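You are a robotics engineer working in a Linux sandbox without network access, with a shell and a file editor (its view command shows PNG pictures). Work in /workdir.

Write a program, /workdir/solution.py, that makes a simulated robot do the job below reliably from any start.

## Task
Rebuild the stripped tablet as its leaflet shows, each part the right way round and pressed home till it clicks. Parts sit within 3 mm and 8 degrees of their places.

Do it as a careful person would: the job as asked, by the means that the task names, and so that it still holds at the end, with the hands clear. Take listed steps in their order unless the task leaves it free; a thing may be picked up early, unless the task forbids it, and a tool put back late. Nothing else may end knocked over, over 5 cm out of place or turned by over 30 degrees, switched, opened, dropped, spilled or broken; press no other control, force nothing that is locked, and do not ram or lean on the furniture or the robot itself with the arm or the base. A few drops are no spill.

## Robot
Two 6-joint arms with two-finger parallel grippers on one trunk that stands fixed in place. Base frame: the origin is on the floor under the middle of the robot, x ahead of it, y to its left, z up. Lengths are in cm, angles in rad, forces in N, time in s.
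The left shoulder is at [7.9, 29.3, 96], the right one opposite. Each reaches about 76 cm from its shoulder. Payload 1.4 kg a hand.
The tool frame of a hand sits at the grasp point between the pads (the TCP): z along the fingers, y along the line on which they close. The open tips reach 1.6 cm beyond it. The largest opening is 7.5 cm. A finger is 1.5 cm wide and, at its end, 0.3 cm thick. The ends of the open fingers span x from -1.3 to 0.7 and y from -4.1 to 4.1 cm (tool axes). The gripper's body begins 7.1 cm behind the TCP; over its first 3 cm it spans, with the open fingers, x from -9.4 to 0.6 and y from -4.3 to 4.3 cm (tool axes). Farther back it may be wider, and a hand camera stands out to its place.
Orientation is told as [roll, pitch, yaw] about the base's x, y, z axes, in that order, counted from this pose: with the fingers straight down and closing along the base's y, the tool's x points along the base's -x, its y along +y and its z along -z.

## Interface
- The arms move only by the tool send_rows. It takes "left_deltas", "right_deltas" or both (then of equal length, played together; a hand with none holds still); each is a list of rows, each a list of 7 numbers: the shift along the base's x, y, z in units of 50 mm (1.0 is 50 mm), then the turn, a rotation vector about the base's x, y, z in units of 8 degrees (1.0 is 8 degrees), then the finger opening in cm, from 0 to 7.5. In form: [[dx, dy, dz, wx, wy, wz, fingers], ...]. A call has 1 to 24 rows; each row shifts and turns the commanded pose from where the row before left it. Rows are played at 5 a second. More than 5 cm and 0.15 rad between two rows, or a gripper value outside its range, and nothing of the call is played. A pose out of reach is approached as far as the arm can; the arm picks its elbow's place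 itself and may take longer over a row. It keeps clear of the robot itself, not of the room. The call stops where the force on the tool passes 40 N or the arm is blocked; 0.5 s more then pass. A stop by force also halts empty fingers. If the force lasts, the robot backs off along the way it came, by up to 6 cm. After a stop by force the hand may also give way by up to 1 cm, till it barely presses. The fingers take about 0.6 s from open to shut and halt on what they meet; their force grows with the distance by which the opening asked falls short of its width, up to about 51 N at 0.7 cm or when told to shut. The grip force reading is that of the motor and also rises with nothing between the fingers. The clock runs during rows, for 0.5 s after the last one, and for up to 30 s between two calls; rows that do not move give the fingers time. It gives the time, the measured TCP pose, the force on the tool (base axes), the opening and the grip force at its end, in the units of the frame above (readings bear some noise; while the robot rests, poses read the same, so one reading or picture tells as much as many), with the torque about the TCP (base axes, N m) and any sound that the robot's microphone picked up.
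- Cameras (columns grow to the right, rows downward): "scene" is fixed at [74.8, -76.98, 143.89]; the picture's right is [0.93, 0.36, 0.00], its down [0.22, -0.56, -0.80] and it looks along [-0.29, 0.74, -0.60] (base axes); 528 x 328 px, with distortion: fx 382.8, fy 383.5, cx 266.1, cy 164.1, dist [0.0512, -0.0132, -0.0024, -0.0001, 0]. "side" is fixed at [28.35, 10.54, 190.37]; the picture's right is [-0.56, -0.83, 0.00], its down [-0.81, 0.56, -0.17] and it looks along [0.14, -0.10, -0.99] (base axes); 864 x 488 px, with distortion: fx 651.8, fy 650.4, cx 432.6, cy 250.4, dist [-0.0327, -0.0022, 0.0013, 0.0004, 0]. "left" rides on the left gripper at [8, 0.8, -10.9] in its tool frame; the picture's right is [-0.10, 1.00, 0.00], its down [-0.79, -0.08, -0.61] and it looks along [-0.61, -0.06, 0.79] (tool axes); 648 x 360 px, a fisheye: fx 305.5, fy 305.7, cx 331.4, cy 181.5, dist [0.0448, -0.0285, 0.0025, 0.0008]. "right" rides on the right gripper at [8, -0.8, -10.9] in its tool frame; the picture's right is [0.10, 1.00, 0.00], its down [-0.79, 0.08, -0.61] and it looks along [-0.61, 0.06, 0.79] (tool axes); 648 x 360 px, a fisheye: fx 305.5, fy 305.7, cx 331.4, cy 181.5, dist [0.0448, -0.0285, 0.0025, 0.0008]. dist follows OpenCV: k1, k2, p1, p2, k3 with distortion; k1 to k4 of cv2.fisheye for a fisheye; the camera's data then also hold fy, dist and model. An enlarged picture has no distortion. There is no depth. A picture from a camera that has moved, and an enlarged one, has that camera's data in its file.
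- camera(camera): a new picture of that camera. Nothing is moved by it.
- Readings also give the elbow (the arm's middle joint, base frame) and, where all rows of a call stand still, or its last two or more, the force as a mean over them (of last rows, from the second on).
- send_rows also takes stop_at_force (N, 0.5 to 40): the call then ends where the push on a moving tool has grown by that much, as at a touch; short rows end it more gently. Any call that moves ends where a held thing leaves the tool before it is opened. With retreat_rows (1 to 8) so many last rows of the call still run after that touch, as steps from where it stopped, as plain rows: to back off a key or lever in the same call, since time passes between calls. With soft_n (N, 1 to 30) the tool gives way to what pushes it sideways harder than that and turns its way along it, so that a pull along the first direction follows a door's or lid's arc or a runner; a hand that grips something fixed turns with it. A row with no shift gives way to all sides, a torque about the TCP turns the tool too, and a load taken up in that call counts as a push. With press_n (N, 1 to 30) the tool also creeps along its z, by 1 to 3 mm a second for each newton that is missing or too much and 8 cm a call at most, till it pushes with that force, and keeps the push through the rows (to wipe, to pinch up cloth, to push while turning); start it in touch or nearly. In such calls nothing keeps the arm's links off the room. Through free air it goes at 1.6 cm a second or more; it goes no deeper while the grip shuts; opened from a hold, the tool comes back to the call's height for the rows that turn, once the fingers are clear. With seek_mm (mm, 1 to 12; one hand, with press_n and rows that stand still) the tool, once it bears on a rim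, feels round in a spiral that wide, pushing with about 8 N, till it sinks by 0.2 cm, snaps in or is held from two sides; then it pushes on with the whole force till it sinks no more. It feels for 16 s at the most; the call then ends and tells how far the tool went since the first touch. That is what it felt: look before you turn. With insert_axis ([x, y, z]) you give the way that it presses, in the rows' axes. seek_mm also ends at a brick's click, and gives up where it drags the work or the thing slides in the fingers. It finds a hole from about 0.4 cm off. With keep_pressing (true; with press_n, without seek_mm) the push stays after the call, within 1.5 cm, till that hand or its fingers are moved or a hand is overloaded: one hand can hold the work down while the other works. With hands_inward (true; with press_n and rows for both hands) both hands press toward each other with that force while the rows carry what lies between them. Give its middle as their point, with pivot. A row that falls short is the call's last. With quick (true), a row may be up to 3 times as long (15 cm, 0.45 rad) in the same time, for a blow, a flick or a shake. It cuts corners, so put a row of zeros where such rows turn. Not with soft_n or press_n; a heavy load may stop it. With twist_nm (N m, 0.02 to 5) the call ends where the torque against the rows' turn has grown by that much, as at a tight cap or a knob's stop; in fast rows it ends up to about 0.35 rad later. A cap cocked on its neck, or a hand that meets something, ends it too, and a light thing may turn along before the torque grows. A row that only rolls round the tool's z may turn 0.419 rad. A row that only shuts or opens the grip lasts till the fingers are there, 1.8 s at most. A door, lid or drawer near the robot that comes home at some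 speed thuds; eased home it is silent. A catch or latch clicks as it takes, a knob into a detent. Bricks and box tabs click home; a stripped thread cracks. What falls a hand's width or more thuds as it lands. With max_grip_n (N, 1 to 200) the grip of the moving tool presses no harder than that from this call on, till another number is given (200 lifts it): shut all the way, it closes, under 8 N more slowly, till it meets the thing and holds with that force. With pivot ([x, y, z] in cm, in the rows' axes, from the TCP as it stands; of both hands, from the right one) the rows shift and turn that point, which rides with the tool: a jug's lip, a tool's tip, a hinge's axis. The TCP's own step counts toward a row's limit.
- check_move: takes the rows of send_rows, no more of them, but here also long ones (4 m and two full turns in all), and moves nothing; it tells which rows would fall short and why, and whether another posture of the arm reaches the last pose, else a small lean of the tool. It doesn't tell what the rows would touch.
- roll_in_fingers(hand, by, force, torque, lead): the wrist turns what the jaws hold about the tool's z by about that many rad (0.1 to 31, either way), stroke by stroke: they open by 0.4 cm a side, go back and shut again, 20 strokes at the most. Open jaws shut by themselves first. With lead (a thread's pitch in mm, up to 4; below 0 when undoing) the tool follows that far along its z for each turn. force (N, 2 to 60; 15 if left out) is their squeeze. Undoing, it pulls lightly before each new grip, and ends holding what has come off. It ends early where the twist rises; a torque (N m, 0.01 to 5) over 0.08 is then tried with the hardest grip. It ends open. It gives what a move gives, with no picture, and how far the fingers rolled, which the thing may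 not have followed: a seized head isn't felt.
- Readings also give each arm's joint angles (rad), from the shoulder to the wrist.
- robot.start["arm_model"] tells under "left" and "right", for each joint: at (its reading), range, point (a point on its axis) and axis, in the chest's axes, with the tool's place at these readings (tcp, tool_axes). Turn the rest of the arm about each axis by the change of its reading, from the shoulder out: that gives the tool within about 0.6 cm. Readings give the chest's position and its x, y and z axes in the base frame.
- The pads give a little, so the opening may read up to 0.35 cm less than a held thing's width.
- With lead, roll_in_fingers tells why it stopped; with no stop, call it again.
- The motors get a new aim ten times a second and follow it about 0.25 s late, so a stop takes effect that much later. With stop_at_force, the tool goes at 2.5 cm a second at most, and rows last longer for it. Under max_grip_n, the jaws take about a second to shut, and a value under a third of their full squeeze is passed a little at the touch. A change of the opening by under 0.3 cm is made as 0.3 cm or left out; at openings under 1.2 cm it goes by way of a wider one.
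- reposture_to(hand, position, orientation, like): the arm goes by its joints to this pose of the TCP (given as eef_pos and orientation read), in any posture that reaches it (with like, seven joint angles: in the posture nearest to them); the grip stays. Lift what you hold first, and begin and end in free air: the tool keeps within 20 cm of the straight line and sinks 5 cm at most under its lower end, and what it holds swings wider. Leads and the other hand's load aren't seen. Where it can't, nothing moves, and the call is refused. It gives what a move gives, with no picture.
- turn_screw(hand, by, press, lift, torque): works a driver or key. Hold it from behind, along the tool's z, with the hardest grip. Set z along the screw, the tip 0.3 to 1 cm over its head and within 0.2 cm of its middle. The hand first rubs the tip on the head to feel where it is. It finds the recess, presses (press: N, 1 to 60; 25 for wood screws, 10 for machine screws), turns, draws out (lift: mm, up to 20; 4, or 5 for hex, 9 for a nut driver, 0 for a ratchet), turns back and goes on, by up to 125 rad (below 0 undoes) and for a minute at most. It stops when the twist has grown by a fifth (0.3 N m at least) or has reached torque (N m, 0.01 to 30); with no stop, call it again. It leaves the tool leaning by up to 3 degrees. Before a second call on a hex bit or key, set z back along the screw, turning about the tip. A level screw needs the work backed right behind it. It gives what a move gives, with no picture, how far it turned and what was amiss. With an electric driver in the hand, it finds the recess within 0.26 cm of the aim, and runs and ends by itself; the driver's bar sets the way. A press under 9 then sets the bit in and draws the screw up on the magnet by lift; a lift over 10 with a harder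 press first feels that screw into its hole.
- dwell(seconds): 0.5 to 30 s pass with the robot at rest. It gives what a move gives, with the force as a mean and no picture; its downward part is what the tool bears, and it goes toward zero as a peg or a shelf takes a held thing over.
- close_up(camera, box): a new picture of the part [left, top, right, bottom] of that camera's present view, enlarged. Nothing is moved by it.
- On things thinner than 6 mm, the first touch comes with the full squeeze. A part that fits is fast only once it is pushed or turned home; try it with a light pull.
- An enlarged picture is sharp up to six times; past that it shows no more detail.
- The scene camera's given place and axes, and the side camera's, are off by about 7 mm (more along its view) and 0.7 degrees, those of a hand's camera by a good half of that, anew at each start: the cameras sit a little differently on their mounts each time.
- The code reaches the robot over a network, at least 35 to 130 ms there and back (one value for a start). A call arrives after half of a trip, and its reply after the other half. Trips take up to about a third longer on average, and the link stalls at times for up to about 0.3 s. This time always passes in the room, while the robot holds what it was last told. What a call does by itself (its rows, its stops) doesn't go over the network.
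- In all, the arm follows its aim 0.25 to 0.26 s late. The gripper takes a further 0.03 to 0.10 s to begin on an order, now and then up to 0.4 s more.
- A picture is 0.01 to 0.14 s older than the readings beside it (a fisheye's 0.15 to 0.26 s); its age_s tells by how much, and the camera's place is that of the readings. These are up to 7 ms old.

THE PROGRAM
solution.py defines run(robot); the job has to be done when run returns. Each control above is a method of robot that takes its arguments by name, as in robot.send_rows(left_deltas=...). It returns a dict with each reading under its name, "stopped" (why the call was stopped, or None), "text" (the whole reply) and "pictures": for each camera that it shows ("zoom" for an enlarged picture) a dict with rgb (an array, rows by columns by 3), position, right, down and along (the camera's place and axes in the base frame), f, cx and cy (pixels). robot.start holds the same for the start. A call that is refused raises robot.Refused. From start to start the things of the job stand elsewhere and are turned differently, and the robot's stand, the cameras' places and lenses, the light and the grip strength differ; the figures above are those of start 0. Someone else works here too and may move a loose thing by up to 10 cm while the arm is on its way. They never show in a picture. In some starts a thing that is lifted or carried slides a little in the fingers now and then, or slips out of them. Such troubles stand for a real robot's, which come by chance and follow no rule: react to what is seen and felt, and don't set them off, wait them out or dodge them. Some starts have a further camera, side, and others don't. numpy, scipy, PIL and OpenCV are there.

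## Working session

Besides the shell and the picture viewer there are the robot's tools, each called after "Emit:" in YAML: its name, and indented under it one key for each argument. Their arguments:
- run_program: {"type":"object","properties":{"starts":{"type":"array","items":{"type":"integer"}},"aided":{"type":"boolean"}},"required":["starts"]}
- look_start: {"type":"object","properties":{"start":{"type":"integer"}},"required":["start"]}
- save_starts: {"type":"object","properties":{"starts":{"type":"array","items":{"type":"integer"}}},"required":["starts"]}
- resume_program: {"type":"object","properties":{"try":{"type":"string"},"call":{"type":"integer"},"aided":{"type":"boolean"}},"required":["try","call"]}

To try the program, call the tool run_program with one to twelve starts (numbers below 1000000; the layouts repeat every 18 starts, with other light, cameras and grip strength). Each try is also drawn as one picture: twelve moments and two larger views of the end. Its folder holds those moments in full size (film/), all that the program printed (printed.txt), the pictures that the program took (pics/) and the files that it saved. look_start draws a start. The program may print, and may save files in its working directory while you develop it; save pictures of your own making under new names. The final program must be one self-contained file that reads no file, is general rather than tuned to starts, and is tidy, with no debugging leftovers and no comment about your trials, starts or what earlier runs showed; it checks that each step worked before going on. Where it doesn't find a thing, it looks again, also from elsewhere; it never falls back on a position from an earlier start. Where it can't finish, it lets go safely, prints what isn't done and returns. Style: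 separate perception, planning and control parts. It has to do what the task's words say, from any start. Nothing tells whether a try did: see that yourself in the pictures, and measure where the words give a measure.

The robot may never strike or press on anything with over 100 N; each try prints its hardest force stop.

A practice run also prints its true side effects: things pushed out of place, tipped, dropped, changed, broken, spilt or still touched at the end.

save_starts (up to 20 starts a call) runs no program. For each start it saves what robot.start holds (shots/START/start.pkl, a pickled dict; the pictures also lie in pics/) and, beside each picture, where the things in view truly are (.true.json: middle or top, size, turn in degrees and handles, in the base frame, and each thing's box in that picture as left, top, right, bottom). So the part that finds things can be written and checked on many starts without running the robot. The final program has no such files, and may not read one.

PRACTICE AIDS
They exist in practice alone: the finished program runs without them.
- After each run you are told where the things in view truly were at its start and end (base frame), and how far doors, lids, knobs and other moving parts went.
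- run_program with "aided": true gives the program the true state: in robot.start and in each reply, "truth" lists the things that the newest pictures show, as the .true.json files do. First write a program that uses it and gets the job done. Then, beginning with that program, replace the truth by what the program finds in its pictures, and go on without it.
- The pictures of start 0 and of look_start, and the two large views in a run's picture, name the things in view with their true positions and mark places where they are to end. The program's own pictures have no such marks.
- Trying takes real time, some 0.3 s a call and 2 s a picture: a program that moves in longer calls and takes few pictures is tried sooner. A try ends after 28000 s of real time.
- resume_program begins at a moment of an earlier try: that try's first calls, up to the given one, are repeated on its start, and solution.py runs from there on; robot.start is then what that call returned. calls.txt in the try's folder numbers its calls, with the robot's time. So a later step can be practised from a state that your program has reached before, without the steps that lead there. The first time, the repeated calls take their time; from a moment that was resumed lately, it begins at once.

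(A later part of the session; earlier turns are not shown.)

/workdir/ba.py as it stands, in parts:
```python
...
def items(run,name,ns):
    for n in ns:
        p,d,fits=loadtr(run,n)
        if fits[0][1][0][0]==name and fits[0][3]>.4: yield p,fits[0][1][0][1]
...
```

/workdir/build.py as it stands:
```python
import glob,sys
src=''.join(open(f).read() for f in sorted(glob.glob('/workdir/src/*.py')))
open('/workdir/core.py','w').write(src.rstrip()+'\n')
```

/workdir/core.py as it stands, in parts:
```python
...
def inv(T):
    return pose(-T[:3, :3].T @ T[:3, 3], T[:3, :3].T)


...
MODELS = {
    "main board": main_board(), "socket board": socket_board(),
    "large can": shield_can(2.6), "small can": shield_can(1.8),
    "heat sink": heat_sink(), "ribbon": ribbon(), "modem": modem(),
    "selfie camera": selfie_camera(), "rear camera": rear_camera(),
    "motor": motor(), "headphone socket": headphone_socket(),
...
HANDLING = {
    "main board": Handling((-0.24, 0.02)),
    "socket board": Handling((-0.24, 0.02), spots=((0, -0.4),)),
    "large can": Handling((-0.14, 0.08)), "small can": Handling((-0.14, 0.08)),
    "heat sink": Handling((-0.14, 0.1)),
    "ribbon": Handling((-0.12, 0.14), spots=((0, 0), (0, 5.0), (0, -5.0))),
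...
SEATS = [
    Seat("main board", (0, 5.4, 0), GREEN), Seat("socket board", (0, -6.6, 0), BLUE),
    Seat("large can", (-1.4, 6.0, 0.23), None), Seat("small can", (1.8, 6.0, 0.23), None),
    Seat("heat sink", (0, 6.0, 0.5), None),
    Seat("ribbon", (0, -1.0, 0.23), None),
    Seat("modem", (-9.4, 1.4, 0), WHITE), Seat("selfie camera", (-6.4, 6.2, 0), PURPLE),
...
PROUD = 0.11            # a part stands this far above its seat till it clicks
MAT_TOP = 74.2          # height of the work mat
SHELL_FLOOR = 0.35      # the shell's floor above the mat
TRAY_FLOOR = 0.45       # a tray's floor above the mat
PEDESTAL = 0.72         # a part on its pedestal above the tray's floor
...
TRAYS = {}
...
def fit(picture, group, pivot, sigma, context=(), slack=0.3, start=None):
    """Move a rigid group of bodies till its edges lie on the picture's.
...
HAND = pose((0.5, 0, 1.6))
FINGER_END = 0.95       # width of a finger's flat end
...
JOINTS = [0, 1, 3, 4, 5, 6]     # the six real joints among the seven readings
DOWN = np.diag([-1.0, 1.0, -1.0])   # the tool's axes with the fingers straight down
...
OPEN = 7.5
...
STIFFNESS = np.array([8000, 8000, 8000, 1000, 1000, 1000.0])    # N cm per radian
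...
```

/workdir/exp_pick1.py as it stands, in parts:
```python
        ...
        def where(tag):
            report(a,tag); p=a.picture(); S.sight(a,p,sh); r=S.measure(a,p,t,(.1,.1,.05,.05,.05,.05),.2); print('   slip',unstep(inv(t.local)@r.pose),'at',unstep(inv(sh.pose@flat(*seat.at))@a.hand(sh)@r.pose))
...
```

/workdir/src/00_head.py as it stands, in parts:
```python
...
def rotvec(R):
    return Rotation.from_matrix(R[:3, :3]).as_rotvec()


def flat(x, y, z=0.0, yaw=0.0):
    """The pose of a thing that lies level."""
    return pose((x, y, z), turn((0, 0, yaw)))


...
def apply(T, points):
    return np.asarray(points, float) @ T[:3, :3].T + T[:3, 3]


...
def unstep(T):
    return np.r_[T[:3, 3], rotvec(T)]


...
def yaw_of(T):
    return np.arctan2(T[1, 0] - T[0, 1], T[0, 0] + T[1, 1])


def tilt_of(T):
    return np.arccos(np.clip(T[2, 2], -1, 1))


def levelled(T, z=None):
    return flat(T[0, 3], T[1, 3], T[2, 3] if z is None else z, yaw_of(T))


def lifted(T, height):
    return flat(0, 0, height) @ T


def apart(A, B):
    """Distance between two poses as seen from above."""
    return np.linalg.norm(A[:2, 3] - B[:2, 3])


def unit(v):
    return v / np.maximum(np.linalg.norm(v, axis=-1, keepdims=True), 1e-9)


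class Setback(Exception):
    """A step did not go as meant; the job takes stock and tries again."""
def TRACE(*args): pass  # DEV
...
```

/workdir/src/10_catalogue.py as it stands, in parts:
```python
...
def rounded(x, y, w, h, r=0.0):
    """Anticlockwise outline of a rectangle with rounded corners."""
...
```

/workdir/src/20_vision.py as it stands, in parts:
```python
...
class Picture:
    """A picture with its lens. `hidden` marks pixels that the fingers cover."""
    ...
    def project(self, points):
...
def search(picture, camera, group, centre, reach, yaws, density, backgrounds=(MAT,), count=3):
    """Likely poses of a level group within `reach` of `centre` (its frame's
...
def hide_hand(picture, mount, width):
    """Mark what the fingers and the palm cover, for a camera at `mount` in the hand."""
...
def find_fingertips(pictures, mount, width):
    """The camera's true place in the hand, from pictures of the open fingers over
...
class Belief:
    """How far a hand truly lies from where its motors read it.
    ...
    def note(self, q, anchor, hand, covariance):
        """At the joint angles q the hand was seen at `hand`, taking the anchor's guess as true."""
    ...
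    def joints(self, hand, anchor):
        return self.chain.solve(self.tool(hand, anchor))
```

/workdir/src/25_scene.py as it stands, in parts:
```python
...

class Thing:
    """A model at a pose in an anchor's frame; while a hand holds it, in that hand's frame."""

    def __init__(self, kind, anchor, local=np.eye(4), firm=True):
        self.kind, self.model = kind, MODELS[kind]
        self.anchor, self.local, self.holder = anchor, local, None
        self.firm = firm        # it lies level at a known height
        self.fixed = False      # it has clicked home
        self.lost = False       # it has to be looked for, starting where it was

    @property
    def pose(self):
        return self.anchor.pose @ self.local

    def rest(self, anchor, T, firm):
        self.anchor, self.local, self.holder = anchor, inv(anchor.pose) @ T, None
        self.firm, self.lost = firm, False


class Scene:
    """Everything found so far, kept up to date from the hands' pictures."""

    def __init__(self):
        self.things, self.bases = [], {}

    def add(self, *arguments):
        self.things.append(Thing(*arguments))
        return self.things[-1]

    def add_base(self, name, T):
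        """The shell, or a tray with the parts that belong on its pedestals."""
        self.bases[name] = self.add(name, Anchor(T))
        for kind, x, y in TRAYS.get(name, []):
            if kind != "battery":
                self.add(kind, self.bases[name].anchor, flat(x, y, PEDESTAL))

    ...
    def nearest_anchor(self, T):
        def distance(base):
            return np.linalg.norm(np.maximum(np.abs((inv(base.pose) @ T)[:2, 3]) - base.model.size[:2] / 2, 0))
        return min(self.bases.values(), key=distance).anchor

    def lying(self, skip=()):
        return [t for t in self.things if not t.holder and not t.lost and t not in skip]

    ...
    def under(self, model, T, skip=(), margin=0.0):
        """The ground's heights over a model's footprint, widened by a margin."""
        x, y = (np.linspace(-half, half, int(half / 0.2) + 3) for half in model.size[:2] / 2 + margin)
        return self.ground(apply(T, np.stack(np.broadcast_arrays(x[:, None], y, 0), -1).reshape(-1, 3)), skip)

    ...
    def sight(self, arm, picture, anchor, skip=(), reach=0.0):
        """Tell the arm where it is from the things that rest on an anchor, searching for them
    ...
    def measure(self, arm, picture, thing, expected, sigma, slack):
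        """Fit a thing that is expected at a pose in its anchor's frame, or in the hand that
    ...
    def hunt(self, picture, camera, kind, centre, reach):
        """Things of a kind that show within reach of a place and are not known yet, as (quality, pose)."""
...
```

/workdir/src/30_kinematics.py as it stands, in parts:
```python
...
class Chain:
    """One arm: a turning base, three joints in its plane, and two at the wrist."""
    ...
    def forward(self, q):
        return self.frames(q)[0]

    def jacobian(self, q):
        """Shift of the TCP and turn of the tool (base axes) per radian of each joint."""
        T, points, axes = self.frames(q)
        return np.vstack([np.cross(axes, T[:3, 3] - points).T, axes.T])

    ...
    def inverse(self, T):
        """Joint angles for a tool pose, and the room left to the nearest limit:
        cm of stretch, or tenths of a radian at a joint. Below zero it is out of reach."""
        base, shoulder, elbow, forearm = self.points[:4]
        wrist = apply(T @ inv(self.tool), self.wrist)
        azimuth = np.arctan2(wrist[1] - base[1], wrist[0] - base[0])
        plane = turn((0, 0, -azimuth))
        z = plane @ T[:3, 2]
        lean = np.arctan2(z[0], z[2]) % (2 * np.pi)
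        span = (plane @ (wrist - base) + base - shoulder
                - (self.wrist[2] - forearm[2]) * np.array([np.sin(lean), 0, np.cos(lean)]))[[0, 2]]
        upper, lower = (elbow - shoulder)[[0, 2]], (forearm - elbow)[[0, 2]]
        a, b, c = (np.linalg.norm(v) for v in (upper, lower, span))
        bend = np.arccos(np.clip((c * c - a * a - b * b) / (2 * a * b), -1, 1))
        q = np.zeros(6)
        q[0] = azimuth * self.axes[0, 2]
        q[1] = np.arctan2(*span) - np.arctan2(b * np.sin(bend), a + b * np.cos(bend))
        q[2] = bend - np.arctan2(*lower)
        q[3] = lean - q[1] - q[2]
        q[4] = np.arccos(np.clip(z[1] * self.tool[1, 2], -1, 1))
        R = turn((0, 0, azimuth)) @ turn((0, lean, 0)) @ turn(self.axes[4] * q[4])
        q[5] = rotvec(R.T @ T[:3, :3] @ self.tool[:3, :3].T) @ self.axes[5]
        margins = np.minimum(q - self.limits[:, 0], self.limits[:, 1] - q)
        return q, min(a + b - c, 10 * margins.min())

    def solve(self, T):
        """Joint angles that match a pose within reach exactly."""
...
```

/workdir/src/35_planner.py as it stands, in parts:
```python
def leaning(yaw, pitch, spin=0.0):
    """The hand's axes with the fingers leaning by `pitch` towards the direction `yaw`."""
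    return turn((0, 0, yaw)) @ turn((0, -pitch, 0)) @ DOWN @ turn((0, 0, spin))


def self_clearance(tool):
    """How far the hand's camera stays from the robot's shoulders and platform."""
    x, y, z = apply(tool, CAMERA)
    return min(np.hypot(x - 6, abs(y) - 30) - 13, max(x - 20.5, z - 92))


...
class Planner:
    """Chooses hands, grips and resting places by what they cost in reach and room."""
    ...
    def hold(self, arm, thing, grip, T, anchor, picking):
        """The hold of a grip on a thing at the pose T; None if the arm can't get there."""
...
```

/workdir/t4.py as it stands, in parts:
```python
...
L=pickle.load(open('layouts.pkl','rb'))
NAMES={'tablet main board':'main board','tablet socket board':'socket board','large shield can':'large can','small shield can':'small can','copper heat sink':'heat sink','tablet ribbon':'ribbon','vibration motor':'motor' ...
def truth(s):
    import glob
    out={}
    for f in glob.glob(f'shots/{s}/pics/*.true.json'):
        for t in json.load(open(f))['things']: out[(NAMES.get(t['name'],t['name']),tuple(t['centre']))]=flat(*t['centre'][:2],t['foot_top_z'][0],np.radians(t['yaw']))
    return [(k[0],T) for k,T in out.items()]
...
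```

```bash
cd /workdir && cat > src/40_arm.py <<'E'


# ============================================================================
# Control
# ============================================================================

PLAY = np.array([0.010, 0.028, 0.015, 0.019, 0.019, 0.014])     # how far a sliding joint trails its aim
BACKLASH = np.array([0.0027, 0, 0, 0, 0, 0])                    # how far a link may stay behind its motor
CLOSE_VIEW = [200, 10, 460, 200]                                # the fingertips and what lies round them


class Arm:
    """One arm, steered joint by joint so that each joint's friction can be made up for."""

    def __init__(self, robot, side):
        self.robot, self.side = robot, side
        self.chain = Chain(robot.start, side)
        self.belief = Belief(self.chain)
        self.q = None
        self.read(robot.start)
        self.command, self.aim, self.opening = self.tool, self.q, OPEN
        self.mount = inv(self.tool @ HAND) @ Picture(robot.start["pictures"][side]).told
        self.play = np.array([PLAY, PLAY])      # going up, going down
        self.parked, self.clicks = False, 0

    # -- readings

    def read(self, reply):
        """Joint angles, sharpened by the finer reading of the tool's pose."""
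        q, position, angles, self.width = (np.array(reply[f"{self.side}_{name}"], float)
                                           for name in ("joint angles", "eef_pos", "orientation", "width"))
        q, R = q[JOINTS], Rotation.from_euler("xyz", angles).as_matrix() @ DOWN
        now, scale = self.chain.forward(q), np.repeat([0.1, 1.0], 3)
        error = np.r_[position - now[:3, 3], rotvec(R @ now[:3, :3].T)] * scale
        J = self.chain.jacobian(q) * scale[:, None]
        q = q + np.linalg.solve(J.T @ J + np.eye(6), J.T @ error)
        self.q = q if self.q is None else np.clip(self.q, q - BACKLASH, q + BACKLASH)
        self.tool = self.chain.forward(self.q)

    def hand(self, anchor):
        return self.belief.hand(self.q, anchor)

    def camera(self, anchor):
        return self.hand(anchor) @ self.mount

    def picture(self, view=CLOSE_VIEW):
        picture = Picture(self.robot.close_up(camera=self.side, box=view)["pictures"]["zoom"])
        hide_hand(picture, self.mount, self.width)
        return picture

    def lever(self, anchor, point):
        """Shift of a point (in the hand's frame) per radian of each joint."""
        wrist = apply(inv(self.chain.tool @ HAND), self.chain.wrist)
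        reach = self.hand(anchor)[:3, :3] @ (point - wrist)
        return self.chain.lever(self.q, apply(self.tool @ HAND, wrist) + reach)

    # -- raw motion

    def play_rows(self, rows, **options):
        """Returns what cut the rows short, if anything did."""
        reply = self.robot.send_rows(**{f"{self.side}_deltas": rows}, **options)
        self.read(reply)
        lines = reply["text"].splitlines()
        self.clicks += sum("heard" in line and ("snap" in line or "click" in line) for line in lines)
        [LOG("   HEARD", line) for line in lines if "heard" in line]  # DEV
        return reply["stopped"] or next((line for line in lines if "out of reach" in line), None)

    def send(self, aims, **options):
        """Play joint aims, one a row."""
        rows, stride = [], 2.95 if options.get("quick") else 0.98
        for aim in aims:
            T = self.chain.forward(aim)
            shift, spin = T[:3, 3] - self.command[:3, 3], rotvec(T[:3, :3] @ self.command[:3, :3].T)
            count = int(max(np.linalg.norm(shift) / 5, np.linalg.norm(spin) / 0.15) / stride) + 1
            rows += [(np.r_[shift / 5, np.degrees(spin) / 8] / count).tolist() + [self.opening]] * count
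            self.command = T
        self.aim = aims[-1]
        for first in range(0, len(rows), 24):
            trouble = self.play_rows(rows[first:first + 24], **options)
            if trouble:
                self.recover()
                raise Setback(trouble)

    def recover(self):
        """After a stop the command is lost: draw back and set it anew."""
        for _ in range(3):
            outward = (self.tool[:3, 3] - self.chain.points[0]) * (1, 1, 0)
            away = unit(unit(outward) * np.clip((38 - np.linalg.norm(outward)) / 25, -0.6, 0.6) + (0, 0, 1))
            self.play_rows([[*(0.25 * away).tolist(), 0, 0, 0, self.opening]] * 4)
            if self.reposture(pose(away) @ self.tool):
                return
        self.command = self.tool

    def reposture(self, T):
        """Go to a tool pose in one swing; this also tells where the command stands."""
        angles = Rotation.from_matrix(T[:3, :3] @ DOWN).as_euler("xyz")
        try:
            reply = self.robot.reposture_to(hand=self.side, position=T[:3, 3].tolist(), orientation=angles.tolist())
        except self.robot.Refused:
            return False
        self.read(reply)
        self.command, self.aim = T, self.chain.solve(T)
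        return not reply["stopped"]

    def fingers(self, opening, **options):
        self.opening = float(np.clip(opening, 0, OPEN))
        self.send([self.aim], **options)

    # -- motion that makes up for friction

    def lead(self, direction):
        """How far the aim must run ahead of joints that are to move that way, or to stay."""
        return np.where(direction > 0, self.play[0], np.where(direction < 0, -self.play[1], (self.play[0] - self.play[1]) / 2))

    def rest(self):
        """The aim at which no joint is urged either way."""
        return self.q + self.lead(np.zeros(6))

    def follow(self, path, load=None):
        """Move through joint angles, one a row, and come to rest at the last.
        `load` is added to the aims; without one the move also measures the friction."""
        path = np.array([self.q, *path])
        direction, aims, run = np.zeros(6), [], np.zeros(6)
        for k in range(1, len(path)):
            ahead = path[min(k + 2, len(path) - 1)] - path[k - 1]
            turning = np.where(np.abs(ahead) > 0.003, np.sign(ahead), direction)
            run = np.where(turning == direction, run, 0) + np.abs(path[k] - path[k - 1])
            direction = turning
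            aims.append(path[k] + self.lead(direction) + (0 if load is None else load))
        self.send(aims + aims[-1:])
        if load is None:
            lag = np.clip((self.aim - self.q) * direction, 0.3 * PLAY, 2.2 * PLAY)
            for row, way in enumerate((1, -1)):
                self.play[row] += np.where((direction == way) & (run > 0.015), 0.35 * (lag - self.play[row]), 0)

    def line(self, start, end, pace):
        """Joint angles from start to end, eased, with the tool's height changing evenly
        and its camera clear of the robot."""
        A, B = self.chain.forward(start), self.chain.forward(end)
        length = max(np.linalg.norm(B[:3, 3] - A[:3, 3]) / pace, np.abs(end - start).max() / 0.11)
        path = []
        for share in np.linspace(0, 1, int(1.25 * length) + 3)[1:-1]:
            share = 0.5 * share + 0.25 * (1 - np.cos(np.pi * share))
            T = self.chain.forward(start + share * (end - start))
            T[2, 3] = A[2, 3] + share * (B[2, 3] - A[2, 3])
            T[:2, 3] += unit(T[:2, 3] - self.chain.points[0, :2]) * max(0, -1 - self_clearance(T))
            path.append(self.chain.inverse(T)[0])
        return path + [end]

    def glide(self, goal, pace=1.5, load=None):
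        self.follow(self.line(self.q, goal, pace), load)

    def travel(self, above, goal):
        """Straight up to one posture and across to another."""
        rise = self.line(self.q, above, 2.0) if np.abs(above - self.q).max() > 0.004 else []
        self.follow(rise + self.line(above, goal, 4.0))

    def nudge(self, steps):
        """Turn stuck wrist joints by a few milliradians with short pulses."""
        if np.abs(steps).max() > 0.024:
            steps = steps * (np.abs(steps) > 0.008)
            return self.follow([self.q + steps / 2, self.q + steps])
        way, count = np.sign(steps) * (np.abs(steps) > 0.0008), int(np.abs(steps).max() / 0.008) + 1
        self.send([self.q + self.lead(way) + way * (0.007 + 2.8 * np.abs(steps) / count), self.rest()] * count)

    def sink(self, depth):
        """Lower the tool (or raise it) by the shoulder alone, while friction holds the other joints."""
        run = np.eye(6)[1] * -depth / self.chain.jacobian(self.q)[2, 1]
        start, count = self.q + self.lead(np.sign(run)), int(abs(depth) / 0.35) + 2
        self.send([start + run * min(1, k / count) for k in range(1, count + 2)])

    def ramp(self, aim, count):
        self.send([self.aim + (aim - self.aim) * min(1, k / count) for k in range(1, count + 2)])
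E
cat > src/50_skills.py <<'E'


Tolerance = namedtuple("Tolerance", "along across height tilt yaw")     # across is the way the fingers close
WIDE_VIEW = [150, 0, 510, 220]
PARKING = 26, 48, 96            # x, distance from the middle, z


class Skills:
    """What the hands can do with a thing, each under the eye of their cameras."""

    def __init__(self, robot):
        self.scene = Scene()
        self.arms = [Arm(robot, side) for side in ("left", "right")]
        self.planner = Planner(self.scene, self.arms)
        self.watcher = None     # a hand that looks on while the other works

    @property
    def shell(self):
        return self.scene.bases["shell"].anchor

    # -- getting about

    def park(self, arm):
        x, y, z = PARKING
        y *= np.sign(arm.chain.points[0, 1])
        above = lifted(arm.tool, np.clip(86 - arm.tool[2, 3], 0, 8))
        arm.travel(arm.chain.solve(above), arm.chain.solve(pose((x, y, z), leaning(np.sign(y) * 0.7, 0))))
        arm.parked = True

    def go(self, arm, hand, anchor, load=0.0):
        """Take the hand to a pose, low over whatever is on the way; `load` hangs below the fingertips."""
        for other in self.arms:
            if other is not arm and other is not self.watcher and not other.parked:
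                self.park(other)
        here, arm.parked = arm.hand(anchor), False
        if apart(here, hand) > 2.5 or np.linalg.norm(rotvec(inv(here) @ hand)) > 0.3:
            way = np.linspace(here[:2, 3], hand[:2, 3], 12)
            tops = [t.pose[2, 3] + t.model.high[2] for t in self.scene.lying()
                    if np.linalg.norm(way - t.pose[:2, 3], axis=1).min() < 16]
            height = max(tops + [MAT_TOP + 1.2]) + 2.6 + load
            ends = [lifted(T, max(0, height - T[2, 3])) for T in (here, hand)]
            arm.travel(*(arm.belief.joints(T, anchor) for T in ends))
            if hand[2, 3] > height - 0.3:
                return
        self.glide(arm, hand, anchor)

    def glide(self, arm, hand, anchor):
        tool = arm.belief.tool(hand, anchor)
        if arm.chain.inverse(tool)[1] < 0.15:
            raise Setback("out of reach")
        arm.glide(arm.chain.solve(tool))

    def servo(self, arm, anchor, look, target, point, tolerance, hover=0.0, tries=14):
        """Look and step till a point of the hand (in its own frame) is where target() wants it.
        With `hover` it ends that much higher, on the arc along which the shoulder will lower it."""
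        gain, last = np.ones(6), np.zeros(6)
        for count in range(tries + 1):
            look()
            tool = arm.belief.tool(target(), anchor)
            if arm.chain.inverse(tool)[1] < 0.15:
                raise Setback("out of reach")
            goal, lever = arm.chain.solve(tool), arm.lever(anchor, point)
            spin = arm.chain.jacobian(arm.q)[3:]
            across = unit(arm.tool[:3, 1] * (1, 1, 0))
            shift = lever - np.outer(lever[:, 1] / lever[2, 1], lever[2]) * (hover > 0)
            weights = np.vstack([np.cross(across, (0, 0, 1)) @ shift / tolerance.along, across @ shift / tolerance.across,
                                 spin[:2] / tolerance.tilt, spin[2] / tolerance.yaw])
            error, excess = weights @ (goal - arm.q), lever[2] @ (arm.q - goal) - hover
            LOG("      servo", (error * (tolerance.along, tolerance.across, tolerance.tilt, tolerance.tilt, tolerance.yaw)).round(3), "z %.2f" % excess, "|e| %.1f" % np.linalg.norm(error))  # DEV
            level = abs(excess) < tolerance.height * (1 + 0.04 * count)
            if np.linalg.norm(error) < 1.2 + 0.05 * count and level or count == tries:
                return
            steps, wrist = np.zeros(6), weights[:, 3:]
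            steps[3:] = np.linalg.solve(wrist.T @ wrist + 100 * np.eye(3), wrist.T @ error)
            if np.linalg.norm(error - weights @ steps) > 0.9 + 0.04 * count or abs(excess) > 1.5:
                goal[1] += hover / lever[2, 1]
                arm.glide(goal)
                gain, last = np.ones(6), np.zeros(6)
            elif not level:
                arm.sink(excess)
            else:
                stuck = (steps * last > 0) & (np.abs(steps) > 0.6 * np.abs(last))
                gain, last = np.where(stuck, np.minimum(1.6 * gain, 3.0), 1.0), steps
                arm.nudge(steps + np.clip((gain - 1) * steps, -0.005, 0.005))

    # -- looking

    def observe(self, arm, thing, reach=0.0):
        """Take a picture and update where a lying thing is, and the hand with it."""
        picture = arm.picture()
        sighted = self.scene.sight(arm, picture, thing.anchor, [thing], reach)
        height, tilt = (0.03, 0.006) if sighted and thing.firm else (0.3, 0.04)
        for slack, spin in ((0.35, 0.1), (1.2, 0.3)):
            result = self.scene.measure(arm, picture, thing, thing.local, (slack, slack, height, tilt, tilt, spin), slack)
            if result.score > 0.55:
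                thing.local = levelled(result.pose, thing.local[2, 3]) if sighted and thing.firm else result.pose
                return
        thing.lost = True
        found = self.scene.hunt(picture, arm.camera(thing.anchor), thing.kind, thing.pose[:3, 3], 4.0)
        if not found or found[0][0] < 0.55:
            raise Setback(f"the {thing.kind} is not where it was")
        thing.rest(thing.anchor, found[0][1], False)

    def inspect(self, arm, thing):
        """Take a picture and update where the hand is, and a held thing in it."""
        self.check_grip(arm, thing)
        picture = arm.picture()
        self.scene.sight(arm, picture, thing.anchor, reach=4.0 * (thing.kind != "cover"))
        result = self.scene.measure(arm, picture, thing, thing.local, (0.08, 0.08, 0.02, 0.02, 0.02, 0.04), 0.2)
        if result.score < 0.6 or misfit(thing.model, result.pose, thing.local) > 0.12:
            loose = self.scene.measure(arm, picture, thing, thing.local, (0.5, 0.5, 0.15, 0.15, 0.15, 0.1), 0.9)
            result = loose if loose.score > result.score - 0.03 else result
        if result.score > 0.45:
            thing.local = result.pose

    def watch(self, arm, thing):
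        """The other hand's view of a thing that hides the shell from the hand that holds it."""
        eye, picture = self.watcher, self.watcher.picture(WIDE_VIEW)
        held = thing.holder is arm
        expected = inv(self.shell.pose) @ arm.hand(self.shell) @ thing.local if held else thing.local
        result = max((self.scene.measure(eye, picture, thing, expected, (1, 1, 0.5, 0.05, 0.05, 0.05), slack)
                      for slack in (0.4, 1.5)), key=lambda r: r.score)
        if result.score < 0.4:
            raise Setback(f"the {thing.kind} does not show")
        if held:
            noise = np.diag(np.repeat([0.01, 0.001], 3) ** 2)
            arm.belief.note(arm.q, self.shell, self.shell.pose @ result.pose @ inv(thing.local), noise)
        else:
            thing.local = result.pose

    def check_grip(self, arm, thing):
        if arm.width < min(HANDLING[thing.kind].size or thing.model.size[:2]) - 0.55:
            thing.rest(thing.anchor, levelled(arm.hand(thing.anchor) @ thing.local, MAT_TOP), False)
            thing.lost = True
            raise Setback(f"the {thing.kind} is not in the fingers")

    def look_at(self, point, anchor, distance, view=CLOSE_VIEW, **choice):
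        """Take a hand to where it sees a point. Returns the arm, its picture and whether the anchor showed."""
        vantage = self.planner.vantage(point, anchor, distance, **choice)
        if vantage is None:
            raise Setback("nowhere to look from")
        arm, hand = vantage
        arm.opening = OPEN
        self.go(arm, hand, anchor)
        picture = arm.picture(view)
        return arm, picture, self.scene.sight(arm, picture, anchor, reach=7.0)

    # -- handling

    def pick(self, hold, thing):
        """Close the fingers on a thing, and find how it sits in them."""
        arm, grip, anchor = hold.arm, hold.grip, thing.anchor
        low, high = HANDLING[thing.kind].tips
        hover, gap = thing.model.high[2] - (low + high) / 2 + 0.45, (hold.opening - grip.width) / 2
        middle = np.array([-FINGER_END / 2, 0, 0])

        def target():
            return thing.pose @ grip.hand

        def look():
            self.observe(arm, thing)

        arm.opening = hold.opening
        self.go(arm, lifted(target(), hover + 3), anchor)
        self.observe(arm, thing, 5.0)
        if misfit(thing.model, thing.pose, hold.pose) > 2.0:
            raise Setback(f"the {thing.kind} has moved")
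        self.glide(arm, lifted(target(), hover), anchor)
        tilt = min(0.06, 0.15 / grip.width)
        self.servo(arm, anchor, look, target, middle, Tolerance(0.2, min(0.2, 0.4 * gap), 0.3, tilt, 0.04), hover)
        excess = arm.hand(anchor)[2, 3] - target()[2, 3]
        if thing.model.high[2] < 0.45 and np.median(self.scene.under(thing.model, thing.pose, [thing], 0.5)[:8]) > thing.pose[2, 3] - 0.3:
            arm.sink(excess + 0.35)     # a thin part on flat ground is taken with the tips on that ground
        else:
            arm.sink(excess)
            self.servo(arm, anchor, look, target, middle, Tolerance(0.35, 0.25, (high - low) / 2, 2 * tilt, 0.08), tries=5)
        self.close(arm, thing)
        arm.sink(-0.9)
        self.check_grip(arm, thing)

    def close(self, arm, thing):
        arm.fingers(0, max_grip_n=40 if thing.kind == "cover" else 22)
        arm.send([arm.rest()])
        self.observe(arm, thing)
        thing.local, thing.holder = inv(arm.hand(thing.anchor)) @ thing.pose, arm
        LOG("   closed w %.2f" % arm.width, "tips at", inv(thing.local)[:3, 3])  # DEV
        self.check_grip(arm, thing)

    def release(self, arm, thing, opening, T, firm):
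        arm.send([arm.rest()])
        arm.fingers(opening)
        thing.rest(thing.anchor, T, firm)

    def place(self, hold, thing, anchor, allowed):
        """Put a held thing down at the hold's pose, with no corner farther off than allowed."""
        arm, goal, model = hold.arm, hold.pose, thing.model
        thing.anchor, floor = anchor, apply(goal, model.corners)[:, 2].min()
        tolerance = Tolerance(0.45 * allowed, 0.45 * allowed, 0.2, min(0.05, 0.2 / model.radius), 0.4 * allowed / model.radius)
        hover = 0.5 + 0.03 * model.radius

        def target():
            return goal @ inv(thing.local)

        def held():
            return arm.hand(anchor) @ thing.local

        def gap():
            return apply(held(), model.corners)[:, 2].min() - floor

        def look():
            self.watch(arm, thing) if self.watcher else self.inspect(arm, thing)

        if self.watcher:
            self.inspect(arm, thing)
        self.go(arm, lifted(target(), hover + 2.5), anchor, max(0, HANDLING[thing.kind].tips[1]) + 0.05 * model.radius)
        look()
        self.glide(arm, lifted(target(), hover), anchor)
        for attempt in range(5):
            self.servo(arm, anchor, look, target, thing.local[:3, 3], tolerance, hover)
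            for _ in range(3):
                arm.sink(gap() + 0.25)
                look()
                LOG("   landed", unstep(inv(goal) @ held()), "gap %.2f" % gap())  # DEV
                if gap() < 0.13:
                    break
            if misfit(model, held(), goal) < allowed * (1 + 0.1 * attempt):
                break
            if attempt < 4:
                arm.sink(gap() - hover)
        self.release(arm, thing, hold.opening, levelled(held(), floor), thing.kind != "cover")
        self.glide(arm, lifted(arm.hand(anchor), model.high[2] - HANDLING[thing.kind].tips[0] + 0.8), anchor)
        self.watch(arm, thing) if self.watcher else self.observe(arm, thing)
        LOG("   lies", unstep(inv(levelled(goal, floor)) @ thing.pose))  # DEV
        return arm

    def touch(self, poke, thing, point, look, precision):
        """Set closed fingers lightly on a point of a thing."""
        arm, anchor = poke.arm, thing.anchor
        offset = pose(-point()) @ poke.hand

        def target():
            return pose(point()) @ offset

        near = apart(arm.hand(anchor), target()) < 2.5
        if near:
            arm.fingers(0)
        arm.opening = 0.0
        self.go(arm, lifted(target(), 0.8 if near else 3.0), anchor)
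        if not near:
            look()
            self.glide(arm, lifted(target(), 0.8), anchor)
        self.servo(arm, anchor, look, target, poke.tip, Tolerance(precision, precision, 0.45, 0.1, 0.2), 0.8)
        arm.sink(arm.hand(anchor)[2, 3] - target()[2, 3] + 0.35)
        return -arm.lever(anchor, poke.tip)[2] / STIFFNESS      # the aim's offset for each newton downwards

    def press(self, thing, spot, forces, prefer):
        """Push a thing down at a spot in short, ever firmer strokes till it clicks."""
        def point():
            return apply(thing.pose, (*spot, thing.model.height(np.array([spot], float))[0]))

        def look():
            self.scene.sight(poke.arm, poke.arm.picture(), thing.anchor, reach=3.0)

        poke = self.planner.poke(thing, point(), max(forces), prefer)
        if poke is None:
            raise Setback(f"the {thing.kind} is out of reach")
        arm, clicks = poke.arm, poke.arm.clicks
        newton = self.touch(poke, thing, point, look, min(0.3, 0.15 * thing.model.size[:2].min()))
        base = arm.rest() + arm.lead(np.eye(6)[1]) * np.eye(6)[1]
        arm.ramp(base + 5 * newton, 2)
        for force in forces:
            if arm.clicks > clicks:
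                break
            aims = [base + share * newton for share in (0.5 * force, force, force, force, 0.5 * force, 5)]
            arm.send(aims, quick=True)
            LOG("   pushed", force, "lag %.1f" % np.linalg.norm(arm.chain.forward(aims[1])[:3, 3] - arm.tool[:3, 3]), "tip", apply(inv(thing.pose) @ arm.hand(thing.anchor), poke.tip))  # DEV
        arm.ramp(arm.rest(), 2)
        arm.sink(-1.2)
        return arm

    def drag(self, thing, distance=8.0):
        """Slide a thing that no grip can reach towards the robot, under a fingertip."""
        inset = np.array([(x, y, 0) for x in (-1, 0, 1) for y in (-1, 0, 1)]) * np.maximum(thing.model.size / 2 - 1, 0)
        inset[:, 2] = thing.model.height(inset)
        pokes = [(self.planner.poke(thing, apply(thing.pose, spot), 8), spot) for spot in inset]
        pokes = [(poke, spot) for poke, spot in pokes if poke]
        if not pokes:
            raise Setback(f"the {thing.kind} is out of reach")
        poke, spot = min(pokes, key=lambda item: item[0].cost)
        arm, anchor = poke.arm, thing.anchor
        newton = self.touch(poke, thing, lambda: apply(thing.pose, spot), lambda: self.observe(arm, thing, 5.0), 0.35)
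        shift = pose(distance * unit((arm.chain.points[0] - thing.pose[:3, 3]) * (1, 1, 0)))
        arm.ramp(arm.aim + 6 * newton, 3)
        arm.glide(arm.belief.joints(shift @ arm.hand(anchor), anchor), 0.6, 6 * newton)
        arm.ramp(arm.rest(), 2)
        arm.sink(-2.0)
        thing.rest(anchor, shift @ thing.pose, False)
        thing.lost = True
E
cat >> src/25_scene.py <<'E'
E
python - <<'E'
s=open('/workdir/src/25_scene.py').read()
s=s.replace('''class Thing:''','''def misfit(model, A, B):
    """How far a model's corners lie from each other at two poses, along B's x or y at the most."""
    return np.abs(apply(inv(B) @ A, model.corners) - model.corners)[:, :2].max()


class Thing:''')
open('/workdir/src/25_scene.py','w').write(s)
E
cat > src/60_job.py <<'E'


# ============================================================================
# Job
# ============================================================================

SETTLED = 0.11          # a part may be let go when no corner is farther off its seat than this
PRESSABLE = 0.14        # ... and pressed when none is farther off than this
ATTEMPTS = 10


class Job(Skills):
    """The leaflet's steps, each checked before the next is begun."""

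    def __init__(self, robot):
        super().__init__(robot)
        self.robot = robot
        self.cameras = [name for name in ("side", "scene") if name in robot.start["pictures"]]
        self.worker = None      # the hand that handled a part last

    # -- finding things

    def enlarged(self, camera, overview, centre, radius):
        """A fixed camera's close-up of a place on the mat; None if that is out of its view."""
        square = np.c_[rounded(*centre[:2], 2 * radius, 2 * radius), np.full(4, MAT_TOP + 0.5)]
        uv = np.clip(overview.project(apply(inv(overview.told), square)), 0, overview.shape[::-1])
        if np.ptp(uv, axis=0).min() < 20:
            return None
        view = np.r_[uv.min(0), uv.max(0)].round().astype(int).tolist()
        return Picture(self.robot.close_up(camera=camera, box=view)["pictures"]["zoom"])

    def locate(self, name, overviews):
        """The pose of the shell, a tray or the cover, from the fixed camera that shows it best."""
        group = [(MODELS[name], np.eye(4))]
        group += [(MODELS[kind], flat(x, y, PEDESTAL)) for kind, x, y in TRAYS.get(name, []) if kind != "battery"]
        height = MAT_TOP + {"shell": SHELL_FLOOR, "cover": 0}.get(name, TRAY_FLOOR)
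        yaws = np.radians(np.arange(-180, 180, 5) if name == "cover" else np.arange(-150, -29, 5))
        best, sigma = (0.0, None), (2, 2, 2, 0.03, 0.03, 0.1)
        for camera, overview in overviews.items():
            for _, T in search(overview, overview.told, group, np.array([50, 8, height]), 48, yaws, 2):
                picture = self.enlarged(camera, overview, T[:3, 3], group[0][0].radius + 3)
                for flip in (0, np.pi)[:1 + (name == "cover")] if picture else ():
                    result = fit(picture, group, inv(picture.told) @ T @ flat(0, 0, 0, flip), sigma, slack=1.5)
                    TRACE("locate " + name, None, picture, [(m, result.pose @ P) for m, P in group], [], result)  # DEV
                    best = max(best, (result.score, levelled(picture.told @ result.pose, height)), key=lambda b: b[0])
                if best[0] > 0.55:
                    return best[1]
        return best[1] if best[0] > 0.35 else None

    def overviews(self):
        return {name: Picture(self.robot.camera(camera=name)["pictures"][name]) for name in self.cameras}

    def survey(self):
        """Find the shell, the trays, the cover and the batteries."""
        for arm in self.arms:
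            arm.reposture(arm.tool)
            self.park(arm)
        overviews = self.overviews()
        for name in ("shell", *TRAYS, "cover"):
            T = self.locate(name, overviews)
            if T is None:
                raise Setback(f"the {name} was not found")
            if name == "cover":
                self.scene.add(name, self.shell, inv(self.shell.pose) @ T, False)
            else:
                self.scene.add_base(name, T)
        candidates = self.scan("battery", overviews)
        for arm in self.arms:
            self.calibrate(arm)
        for _ in range(2):
            battery = self.scene.add("battery", self.shell)
            battery.lost = True
            self.confirm(battery, candidates)

    def scan(self, kind, overviews):
        """Where the fixed cameras' close-ups show things of a kind, the likeliest first."""
        found = []
        for (camera, overview), x, y in itertools.product(overviews.items(), (-6, 14), (-42, -14, 14, 42)):
            centre = self.shell.pose[:3, 3] + (x, y, 0)
            picture = self.enlarged(camera, overview, centre, 20)
            found += self.scene.hunt(picture, picture.told, kind, centre, 16) if picture else []
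        distinct = []
        for _, T in sorted(found, key=lambda item: -item[0]):
            distinct += [T] if all(apart(T, U) > 4.5 for U in distinct) else []
        return distinct

    def calibrate(self, arm):
        """Find where the arm's camera sits relative to its fingertips, and the shell relative to both."""
        pictures, side = [], np.sign(arm.chain.points[0, 1])
        for x, y in ((-5, -4), (-8, -1), (-3, 0), (-6, 2), (0, -4), (-9, -4)):
            vantage = self.planner.vantage(apply(self.shell.pose, (x * side, y, 0)), self.shell, 22, [arm])
            self.go(arm, vantage[1], self.shell)
            pictures.append(arm.picture())
            mount = find_fingertips(pictures, arm.mount, arm.width) if len(pictures) > 2 else None
            if mount is not None:
                LOG("   mount", arm.side, mount[:3, 3] - arm.mount[:3, 3])  # DEV
                arm.mount = mount
                break
        if not self.scene.sight(arm, pictures[-1], self.shell, reach=7.0):
            if not self.look_at(self.shell.pose[:3, 3], self.shell, 32, WIDE_VIEW, arms=[arm])[2]:
                raise Setback("the shell does not show to the hand")

    def look_for(self, thing, place, distance, reach):
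        """Look for a lost thing round a place with a hand's camera."""
        anchor = self.scene.nearest_anchor(place)
        point = np.r_[place[:2, 3], MAT_TOP + 0.5]
        arm, picture, _ = self.look_at(point, anchor, distance, WIDE_VIEW if reach + thing.model.radius > 11 else CLOSE_VIEW)
        found = self.scene.hunt(picture, arm.camera(anchor), thing.kind, point, reach)
        return found[0] if found else (0.0, None), anchor

    def confirm(self, thing, candidates):
        """Take a close look at likely places of a lost thing, till one of them holds it."""
        while candidates:
            (quality, T), anchor = self.look_for(thing, candidates.pop(0), 20 + thing.model.radius, 5.0)
            if quality > 0.55:
                LOG("   found", thing.kind, "%.2f" % quality, T[:3, 3], "yaw %.0f tilt %.0f" % (np.degrees(yaw_of(T)), np.degrees(tilt_of(T))))  # DEV
                thing.rest(anchor, T, False)
                return True
        return False

    def find(self, thing):
        """Look for a lost thing where it was, then all round, then over the whole mat."""
        was = thing.pose
        places = [was] + [pose((x, y, 0)) @ was for x, y in ((0, 10), (0, -10), (-9, 0), (9, 0))]
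        places += [self.shell.pose @ flat(x, y) for x in (0, 18, -18, 36, -36) for y in (-8, 10)]
        for count, place in enumerate(places):
            if count == 5 and self.confirm(thing, self.scan(thing.kind, self.overviews())[:3]):
                return
            try:
                (_, T), _ = self.look_for(thing, place, 28, 12.0)
            except Setback:
                continue
            if T is not None and self.confirm(thing, [T]):
                return
        raise Setback(f"the {thing.kind} was not found")

    # -- the steps

    def carry(self, thing, goal, allowed, aside=False):
        """Take a thing one leg of its way to the goal."""
        held = thing.holder and Hold(0, thing.holder, Grip(0, inv(thing.local), thing.holder.width + 0.15), None, None)
        route = self.planner.route(thing, goal, held, aside)
        if route is None:
            return self.put_down(thing) if held else self.drag(thing)
        start, end, anchor, final = route
        LOG("   route", start.arm.side, "cost %.1f + %.1f" % (start.cost, end.cost), "pitch %.0f" % np.degrees(tilt_of(start.grip.hand @ pose(rot=DOWN))), "at", start.grip.hand[:3, 3], "w %.1f open %.1f" % (start.grip.width, end.opening), start.opening, "final" if final else unstep(inv(self.shell.pose) @ end.pose), "tilt %.2f" % tilt_of(end.pose))  # DEV
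        if final and thing.kind == "cover":
            self.post_watcher(next(arm for arm in self.arms if arm is not start.arm))
        if not held:
            self.pick(start, thing)
        self.worker = self.place(end, thing, anchor, allowed if final else 0.6)

    def post_watcher(self, eye):
        """Set one hand beside the shell to look on."""
        side = np.sign(eye.chain.points[0, 1])
        if self.watcher is not eye:
            self.watcher = None
            point = apply(self.shell.pose, (-8 * side, -1, 0))
            if not self.look_at(point, self.shell, 30, WIDE_VIEW, arms=[eye], heading=-1.2 * side)[2]:
                raise Setback("the shell does not show to the hand")
            self.watcher = eye

    def put_down(self, thing):
        """Lay a held thing down right where it is."""
        arm, anchor = thing.holder, thing.anchor
        T = arm.hand(anchor) @ thing.local
        T = lifted(T, self.scene.under(thing.model, T).max() - T[2, 3])
        arm.glide(arm.belief.joints(lifted(T, 0.5) @ inv(thing.local), anchor))
        arm.sink(0.9)
        self.release(arm, thing, arm.width + 1.2, T, False)
        arm.sink(-2.0)

    def in_the_way(self, thing):
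        """Whether a loose thing lies on the shell or on top of another part."""
        others = [t for t in self.scene.lying([thing]) if t.kind not in TRAYS and t.kind != "battery"]
        skip = [t for t in self.scene.things if t not in others or t.pose[2, 3] > thing.pose[2, 3] - 0.1 and t.kind != "shell"]
        return self.scene.under(thing.model, thing.pose, skip, 0.3).max() > MAT_TOP

    def persist(self, thing, action):
        """Repeat an action on a thing till it says that it is done, getting over setbacks."""
        for _ in range(ATTEMPTS):
            try:
                if thing.holder:
                    self.check_grip(thing.holder, thing)
                if thing.lost:
                    self.find(thing)
                if action():
                    return True
            except Setback as setback:
                LOG("   SETBACK", setback)  # DEV
                self.trouble = str(setback)
        return False

    def clear_batteries(self):
        """Move batteries that are in the way onto the mat."""
        goal = self.shell.pose @ flat(0, -1.2)
        for battery in [t for t in self.scene.things if t.kind == "battery"]:
            def clear():
                if battery.holder or self.in_the_way(battery):
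                    return self.carry(battery, goal, 0.6, aside=True)
                return True

            LOG("== clear battery", battery.pose[:3, 3])  # DEV
            self.persist(battery, clear)

    def fit_part(self, seat):
        """Bring a part to its seat and press it home. False if that failed."""
        home = self.shell.pose @ flat(*seat.at)
        spare = [t for t in self.scene.things if t.kind == seat.kind and not t.fixed]
        thing = min(spare, key=lambda t: apart(t.pose, home) + 100 * t.lost)
        slack = 1.6 if seat.kind in ("heat sink", "ribbon") else 1.0
        spots = list(HANDLING[seat.kind].spots)
        clicks, tried = sum(arm.clicks for arm in self.arms), []

        def step_on():
            if sum(arm.clicks for arm in self.arms) > clicks and not thing.holder and misfit(thing.model, thing.pose, home) < 0.3:
                return True
            if thing.holder or misfit(thing.model, thing.pose, home) > PRESSABLE * slack or len(tried) > len(spots):
                tried.clear()
                return self.carry(thing, lifted(home, PROUD), SETTLED * slack)
            if self.watcher:
                self.watcher, thing.firm = None, True
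            tried.append(spots[len(tried) % len(spots)])
            self.worker = self.press(thing, tried[-1], (12, 18, 24, 30, 36), self.worker)
            if sum(arm.clicks for arm in self.arms) == clicks and thing.kind != "cover":
                self.observe(self.worker, thing)

        LOG("== fit", seat.kind)  # DEV
        if not self.persist(thing, step_on):
            return False
        LOG("   DONE", seat.kind, REPORT(self, thing, home))  # DEV
        thing.rest(self.shell, home, True)
        thing.fixed = True
        return True

    def finish(self):
        """Let go of everything and take the hands clear."""
        for arm in self.arms:
            try:
                for thing in [t for t in self.scene.things if t.holder is arm]:
                    self.put_down(thing)
                if not arm.parked:
                    self.park(arm)
            except Setback as setback:
                print(f"The {arm.side} hand could not be taken clear: {setback}.")

    def run(self):
        left = list(SEATS)
        self.trouble = "it did not click home"
        try:
            self.survey()
            self.clear_batteries()
            left = SUBSET(self, left)  # DEV
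            while left and self.fit_part(left[0]):
                del left[0]
        except Setback as setback:
            self.trouble = str(setback)
        self.finish()
        if left:
            print(f"Not done ({self.trouble}): {', '.join(seat.kind for seat in left)}.")
        else:
            print("Done: every part has clicked home.")


def run(robot):
    Job(robot).run()
E
python build.py && cat > t11.py <<'E'
from t4 import *
import sys,core
class R: start=st
def world(s):
    J=Job(R); S=J.scene; T=truth(s)
    S.add_base('shell',levelled(L[s]['shell'],74.55))
    for name,key in (('large tray','main board'),('small tray','rear camera')):
        P=[P for k,P in T if k==key][0]; k,x,y=[t for t in TRAYS[name] if t[0]==key][0]
        S.add_base(name,levelled(P@flat(-x,-y),74.65))
    S.add('cover',J.shell,inv(J.shell.pose)@levelled(L[s]['cover'],74.2),False)
    for k,P in T:
        if k=='battery': S.add(k,J.shell,inv(J.shell.pose)@P,False)
    return J
if __name__=='__main__':
  for s in map(int,sys.argv[1:]):
    J=world(s); out=[]; t0=time.time()
    for seat in SEATS:
        c=[t for t in J.scene.things if t.kind==seat.kind and not t.fixed]
        if not c: continue
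        t=c[0]; home=J.shell.pose@flat(*seat.at); txt=seat.kind[:2]+seat.kind.split()[-1][:2]+':'
        for leg in range(4):
            r=J.planner.route(t,lifted(home,PROUD))
            if r is None:
                txt+='DRAG>'; t.local=inv(t.anchor.pose)@pose((-8,0,0))@t.pose; continue
            a,b,an,final=r; txt+='%s%.0f%s(%.0f)'%(a.arm.side[0],np.degrees(tilt_of(a.grip.hand@pose(rot=DOWN))),'t%.0f'%np.degrees(tilt_of(b.pose)) if tilt_of(b.pose)>.01 else '',a.cost+b.cost)
            t.rest(an,levelled(b.pose),True)
            if final: break
            txt+='>'
        t.rest(J.shell,home,True); t.fixed=True
        p=J.planner.poke(t,apply(home,(0,0,t.model.height(np.zeros((1,3)))[0])),36,a.arm)
        out.append(txt+('p%.0f'%np.degrees(tilt_of(p.hand@pose(rot=DOWN))) if p else 'NOPOKE'))
    print(s,J.shell.pose[:2,3].round(0),' '.join(out),'%.0fs'%(time.time()-t0),flush=True)
E
(python t11.py 10 2 11 0 > v/o1.txt 2>&1 &  python t11.py 4 15 17 9 > v/o2.txt 2>&1; wait); cat v/o1.txt v/o2.txt
```

```text
10 [39.  8.] mabo:r20(1)p20 sobo:r10(0)p0 laca:l20(1)p0 smca:r20(1)p20 hesi:r20(1)p20 riri:r10(0)p10 momo:r0(0)>l10(0)p0 seca:l0(1)p0 reca:l0(0)p0 momo:r10(0)p0 heso:l0(0)p0 anan:l10(0)p10 anan:l10(0)p10 spsp:l0(0)p0 spsp:l0(0)p0 baba:l20(2)p0 coco:l10(0)p0 3s
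2 [57.  0.] mabo:r20t14(16)p34 sobo:r20(1)p20 laca:r10(0)>l10(0)>l10(0)>l10(0)>p34 smca:r10(0)>r10(0)>r10(0)>r10(0)>p34 hesi:r10(0)>l10(0)>l10(0)>l10(0)>p34 riri:r28(2)p20 momo:r10(0)>l28(1)p20 seca:l38(3)p28 reca:l34(2)p28 momo:r20(0)p20 heso:l10(0)>r20(1)p20 anan:l10(0)>r38(4)p28 anan:l10(0)>r28(2)p20 spsp:l10(0)p10 spsp:l38(4)p10 baba:r34(4)p28 coco:DRAG>l34(2)p20 7s
11 [57.  3.] mabo:r30t14(17)p28 sobo:r28(2)p20 laca:r10(0)>l38(3)p28 smca:r10(0)>l10(0)>l10(0)>l10(0)>p34 hesi:r10(0)>l38(5)p28 riri:r28(3)p28 momo:r10(0)>l20(1)p20 seca:l34(2)p28 reca:l28(2)p20 momo:r28(1)p20 heso:l10(0)>r28(1)p20 anan:l10(0)>r38(5)p28 anan:l10(0)>r34(3)p20 spsp:l10(0)p10 spsp:l28(2)p20 baba:DRAG>DRAG>r38(5)p20 coco:l38(3)p20 7s
0 [53. 12.] mabo:r20(1)>l28t3(4)p20 sobo:r34(3)p0 laca:l28(1)p20 smca:l34(2)p20 hesi:r10(0)>l28(2)p20 riri:r38(5)p10 momo:r10(0)>l10(0)p10 seca:l20(0)p20 reca:l20(0)p20 momo:r28(1)p20 heso:l20(1)p20 anan:l34(3)p20 anan:l28(2)p20 spsp:l10(0)p0 spsp:l10(0)p10 baba:DRAG>r10(0)>l10(1)p10 coco:l28(2)>l10(0)p10 6s
4 [53.  8.] mabo:l38(7)p20 sobo:r28(2)p0 laca:l28(1)p20 smca:l38(5)p20 hesi:r10(0)>l28(2)p20 riri:r28(3)p10 momo:r10(0)>l10(0)p10 seca:l20(1)p20 reca:l20(0)p20 momo:r20(1)p20 heso:l28(2)p20 anan:l38(4)p28 anan:l34(3)p28 spsp:l10(0)p0 spsp:l20(1)p10 baba:DRAG>DRAG>l10(1)p10 coco:l38(5)>l20(1)p10 5s
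15 [54. 18.] mabo:l28t3(5)p20 sobo:r10(0)>l10(0)p0 laca:l20(1)p20 smca:l20(1)p20 hesi:l38(5)p20 riri:r28(1)>l10(2)p10 momo:r10(0)>l10(0)p10 seca:l20(1)p20 reca:l20(1)p20 momo:r38(5)p10 heso:l20(1)p20 anan:l28(2)p20 anan:l20(2)p20 spsp:l10(0)p0 spsp:l10(0)p10 baba:r38(4)>l10(1)p10 coco:l38(4)p10 7s
17 [52. -0.] mabo:r30(6)p20 sobo:r10(0)p10 laca:r38(3)p28 smca:r34(2)p20 hesi:r34(3)p28 riri:r20(1)p20 momo:r38(5)p10 seca:l28(1)p20 reca:l28(1)p20 momo:r10(0)p10 heso:l10(0)>r10(0)p10 anan:l10(0)>r28(2)p20 anan:l10(0)>r20(1)p20 spsp:l10(0)p0 spsp:l28(2)p0 baba:r10(1)>l20(1)p10 coco:l34(5)p20 5s
9 [39.  3.] mabo:r10(0)p10 sobo:r10(1)p10 laca:r20(1)p10 smca:r10(0)p10 hesi:r10(0)p10 riri:r10(0)p0 momo:r20(1)p0 seca:l10(0)p0 reca:l10(0)p0 momo:r10(0)p0 heso:l0(0)>l10(0)p10 anan:l10(1)>r10(0)p10 anan:l10(2)p10 spsp:l10(0)p0 spsp:l10(0)p0 baba:l0(2)p0 coco:l10(0)p0 4s
```

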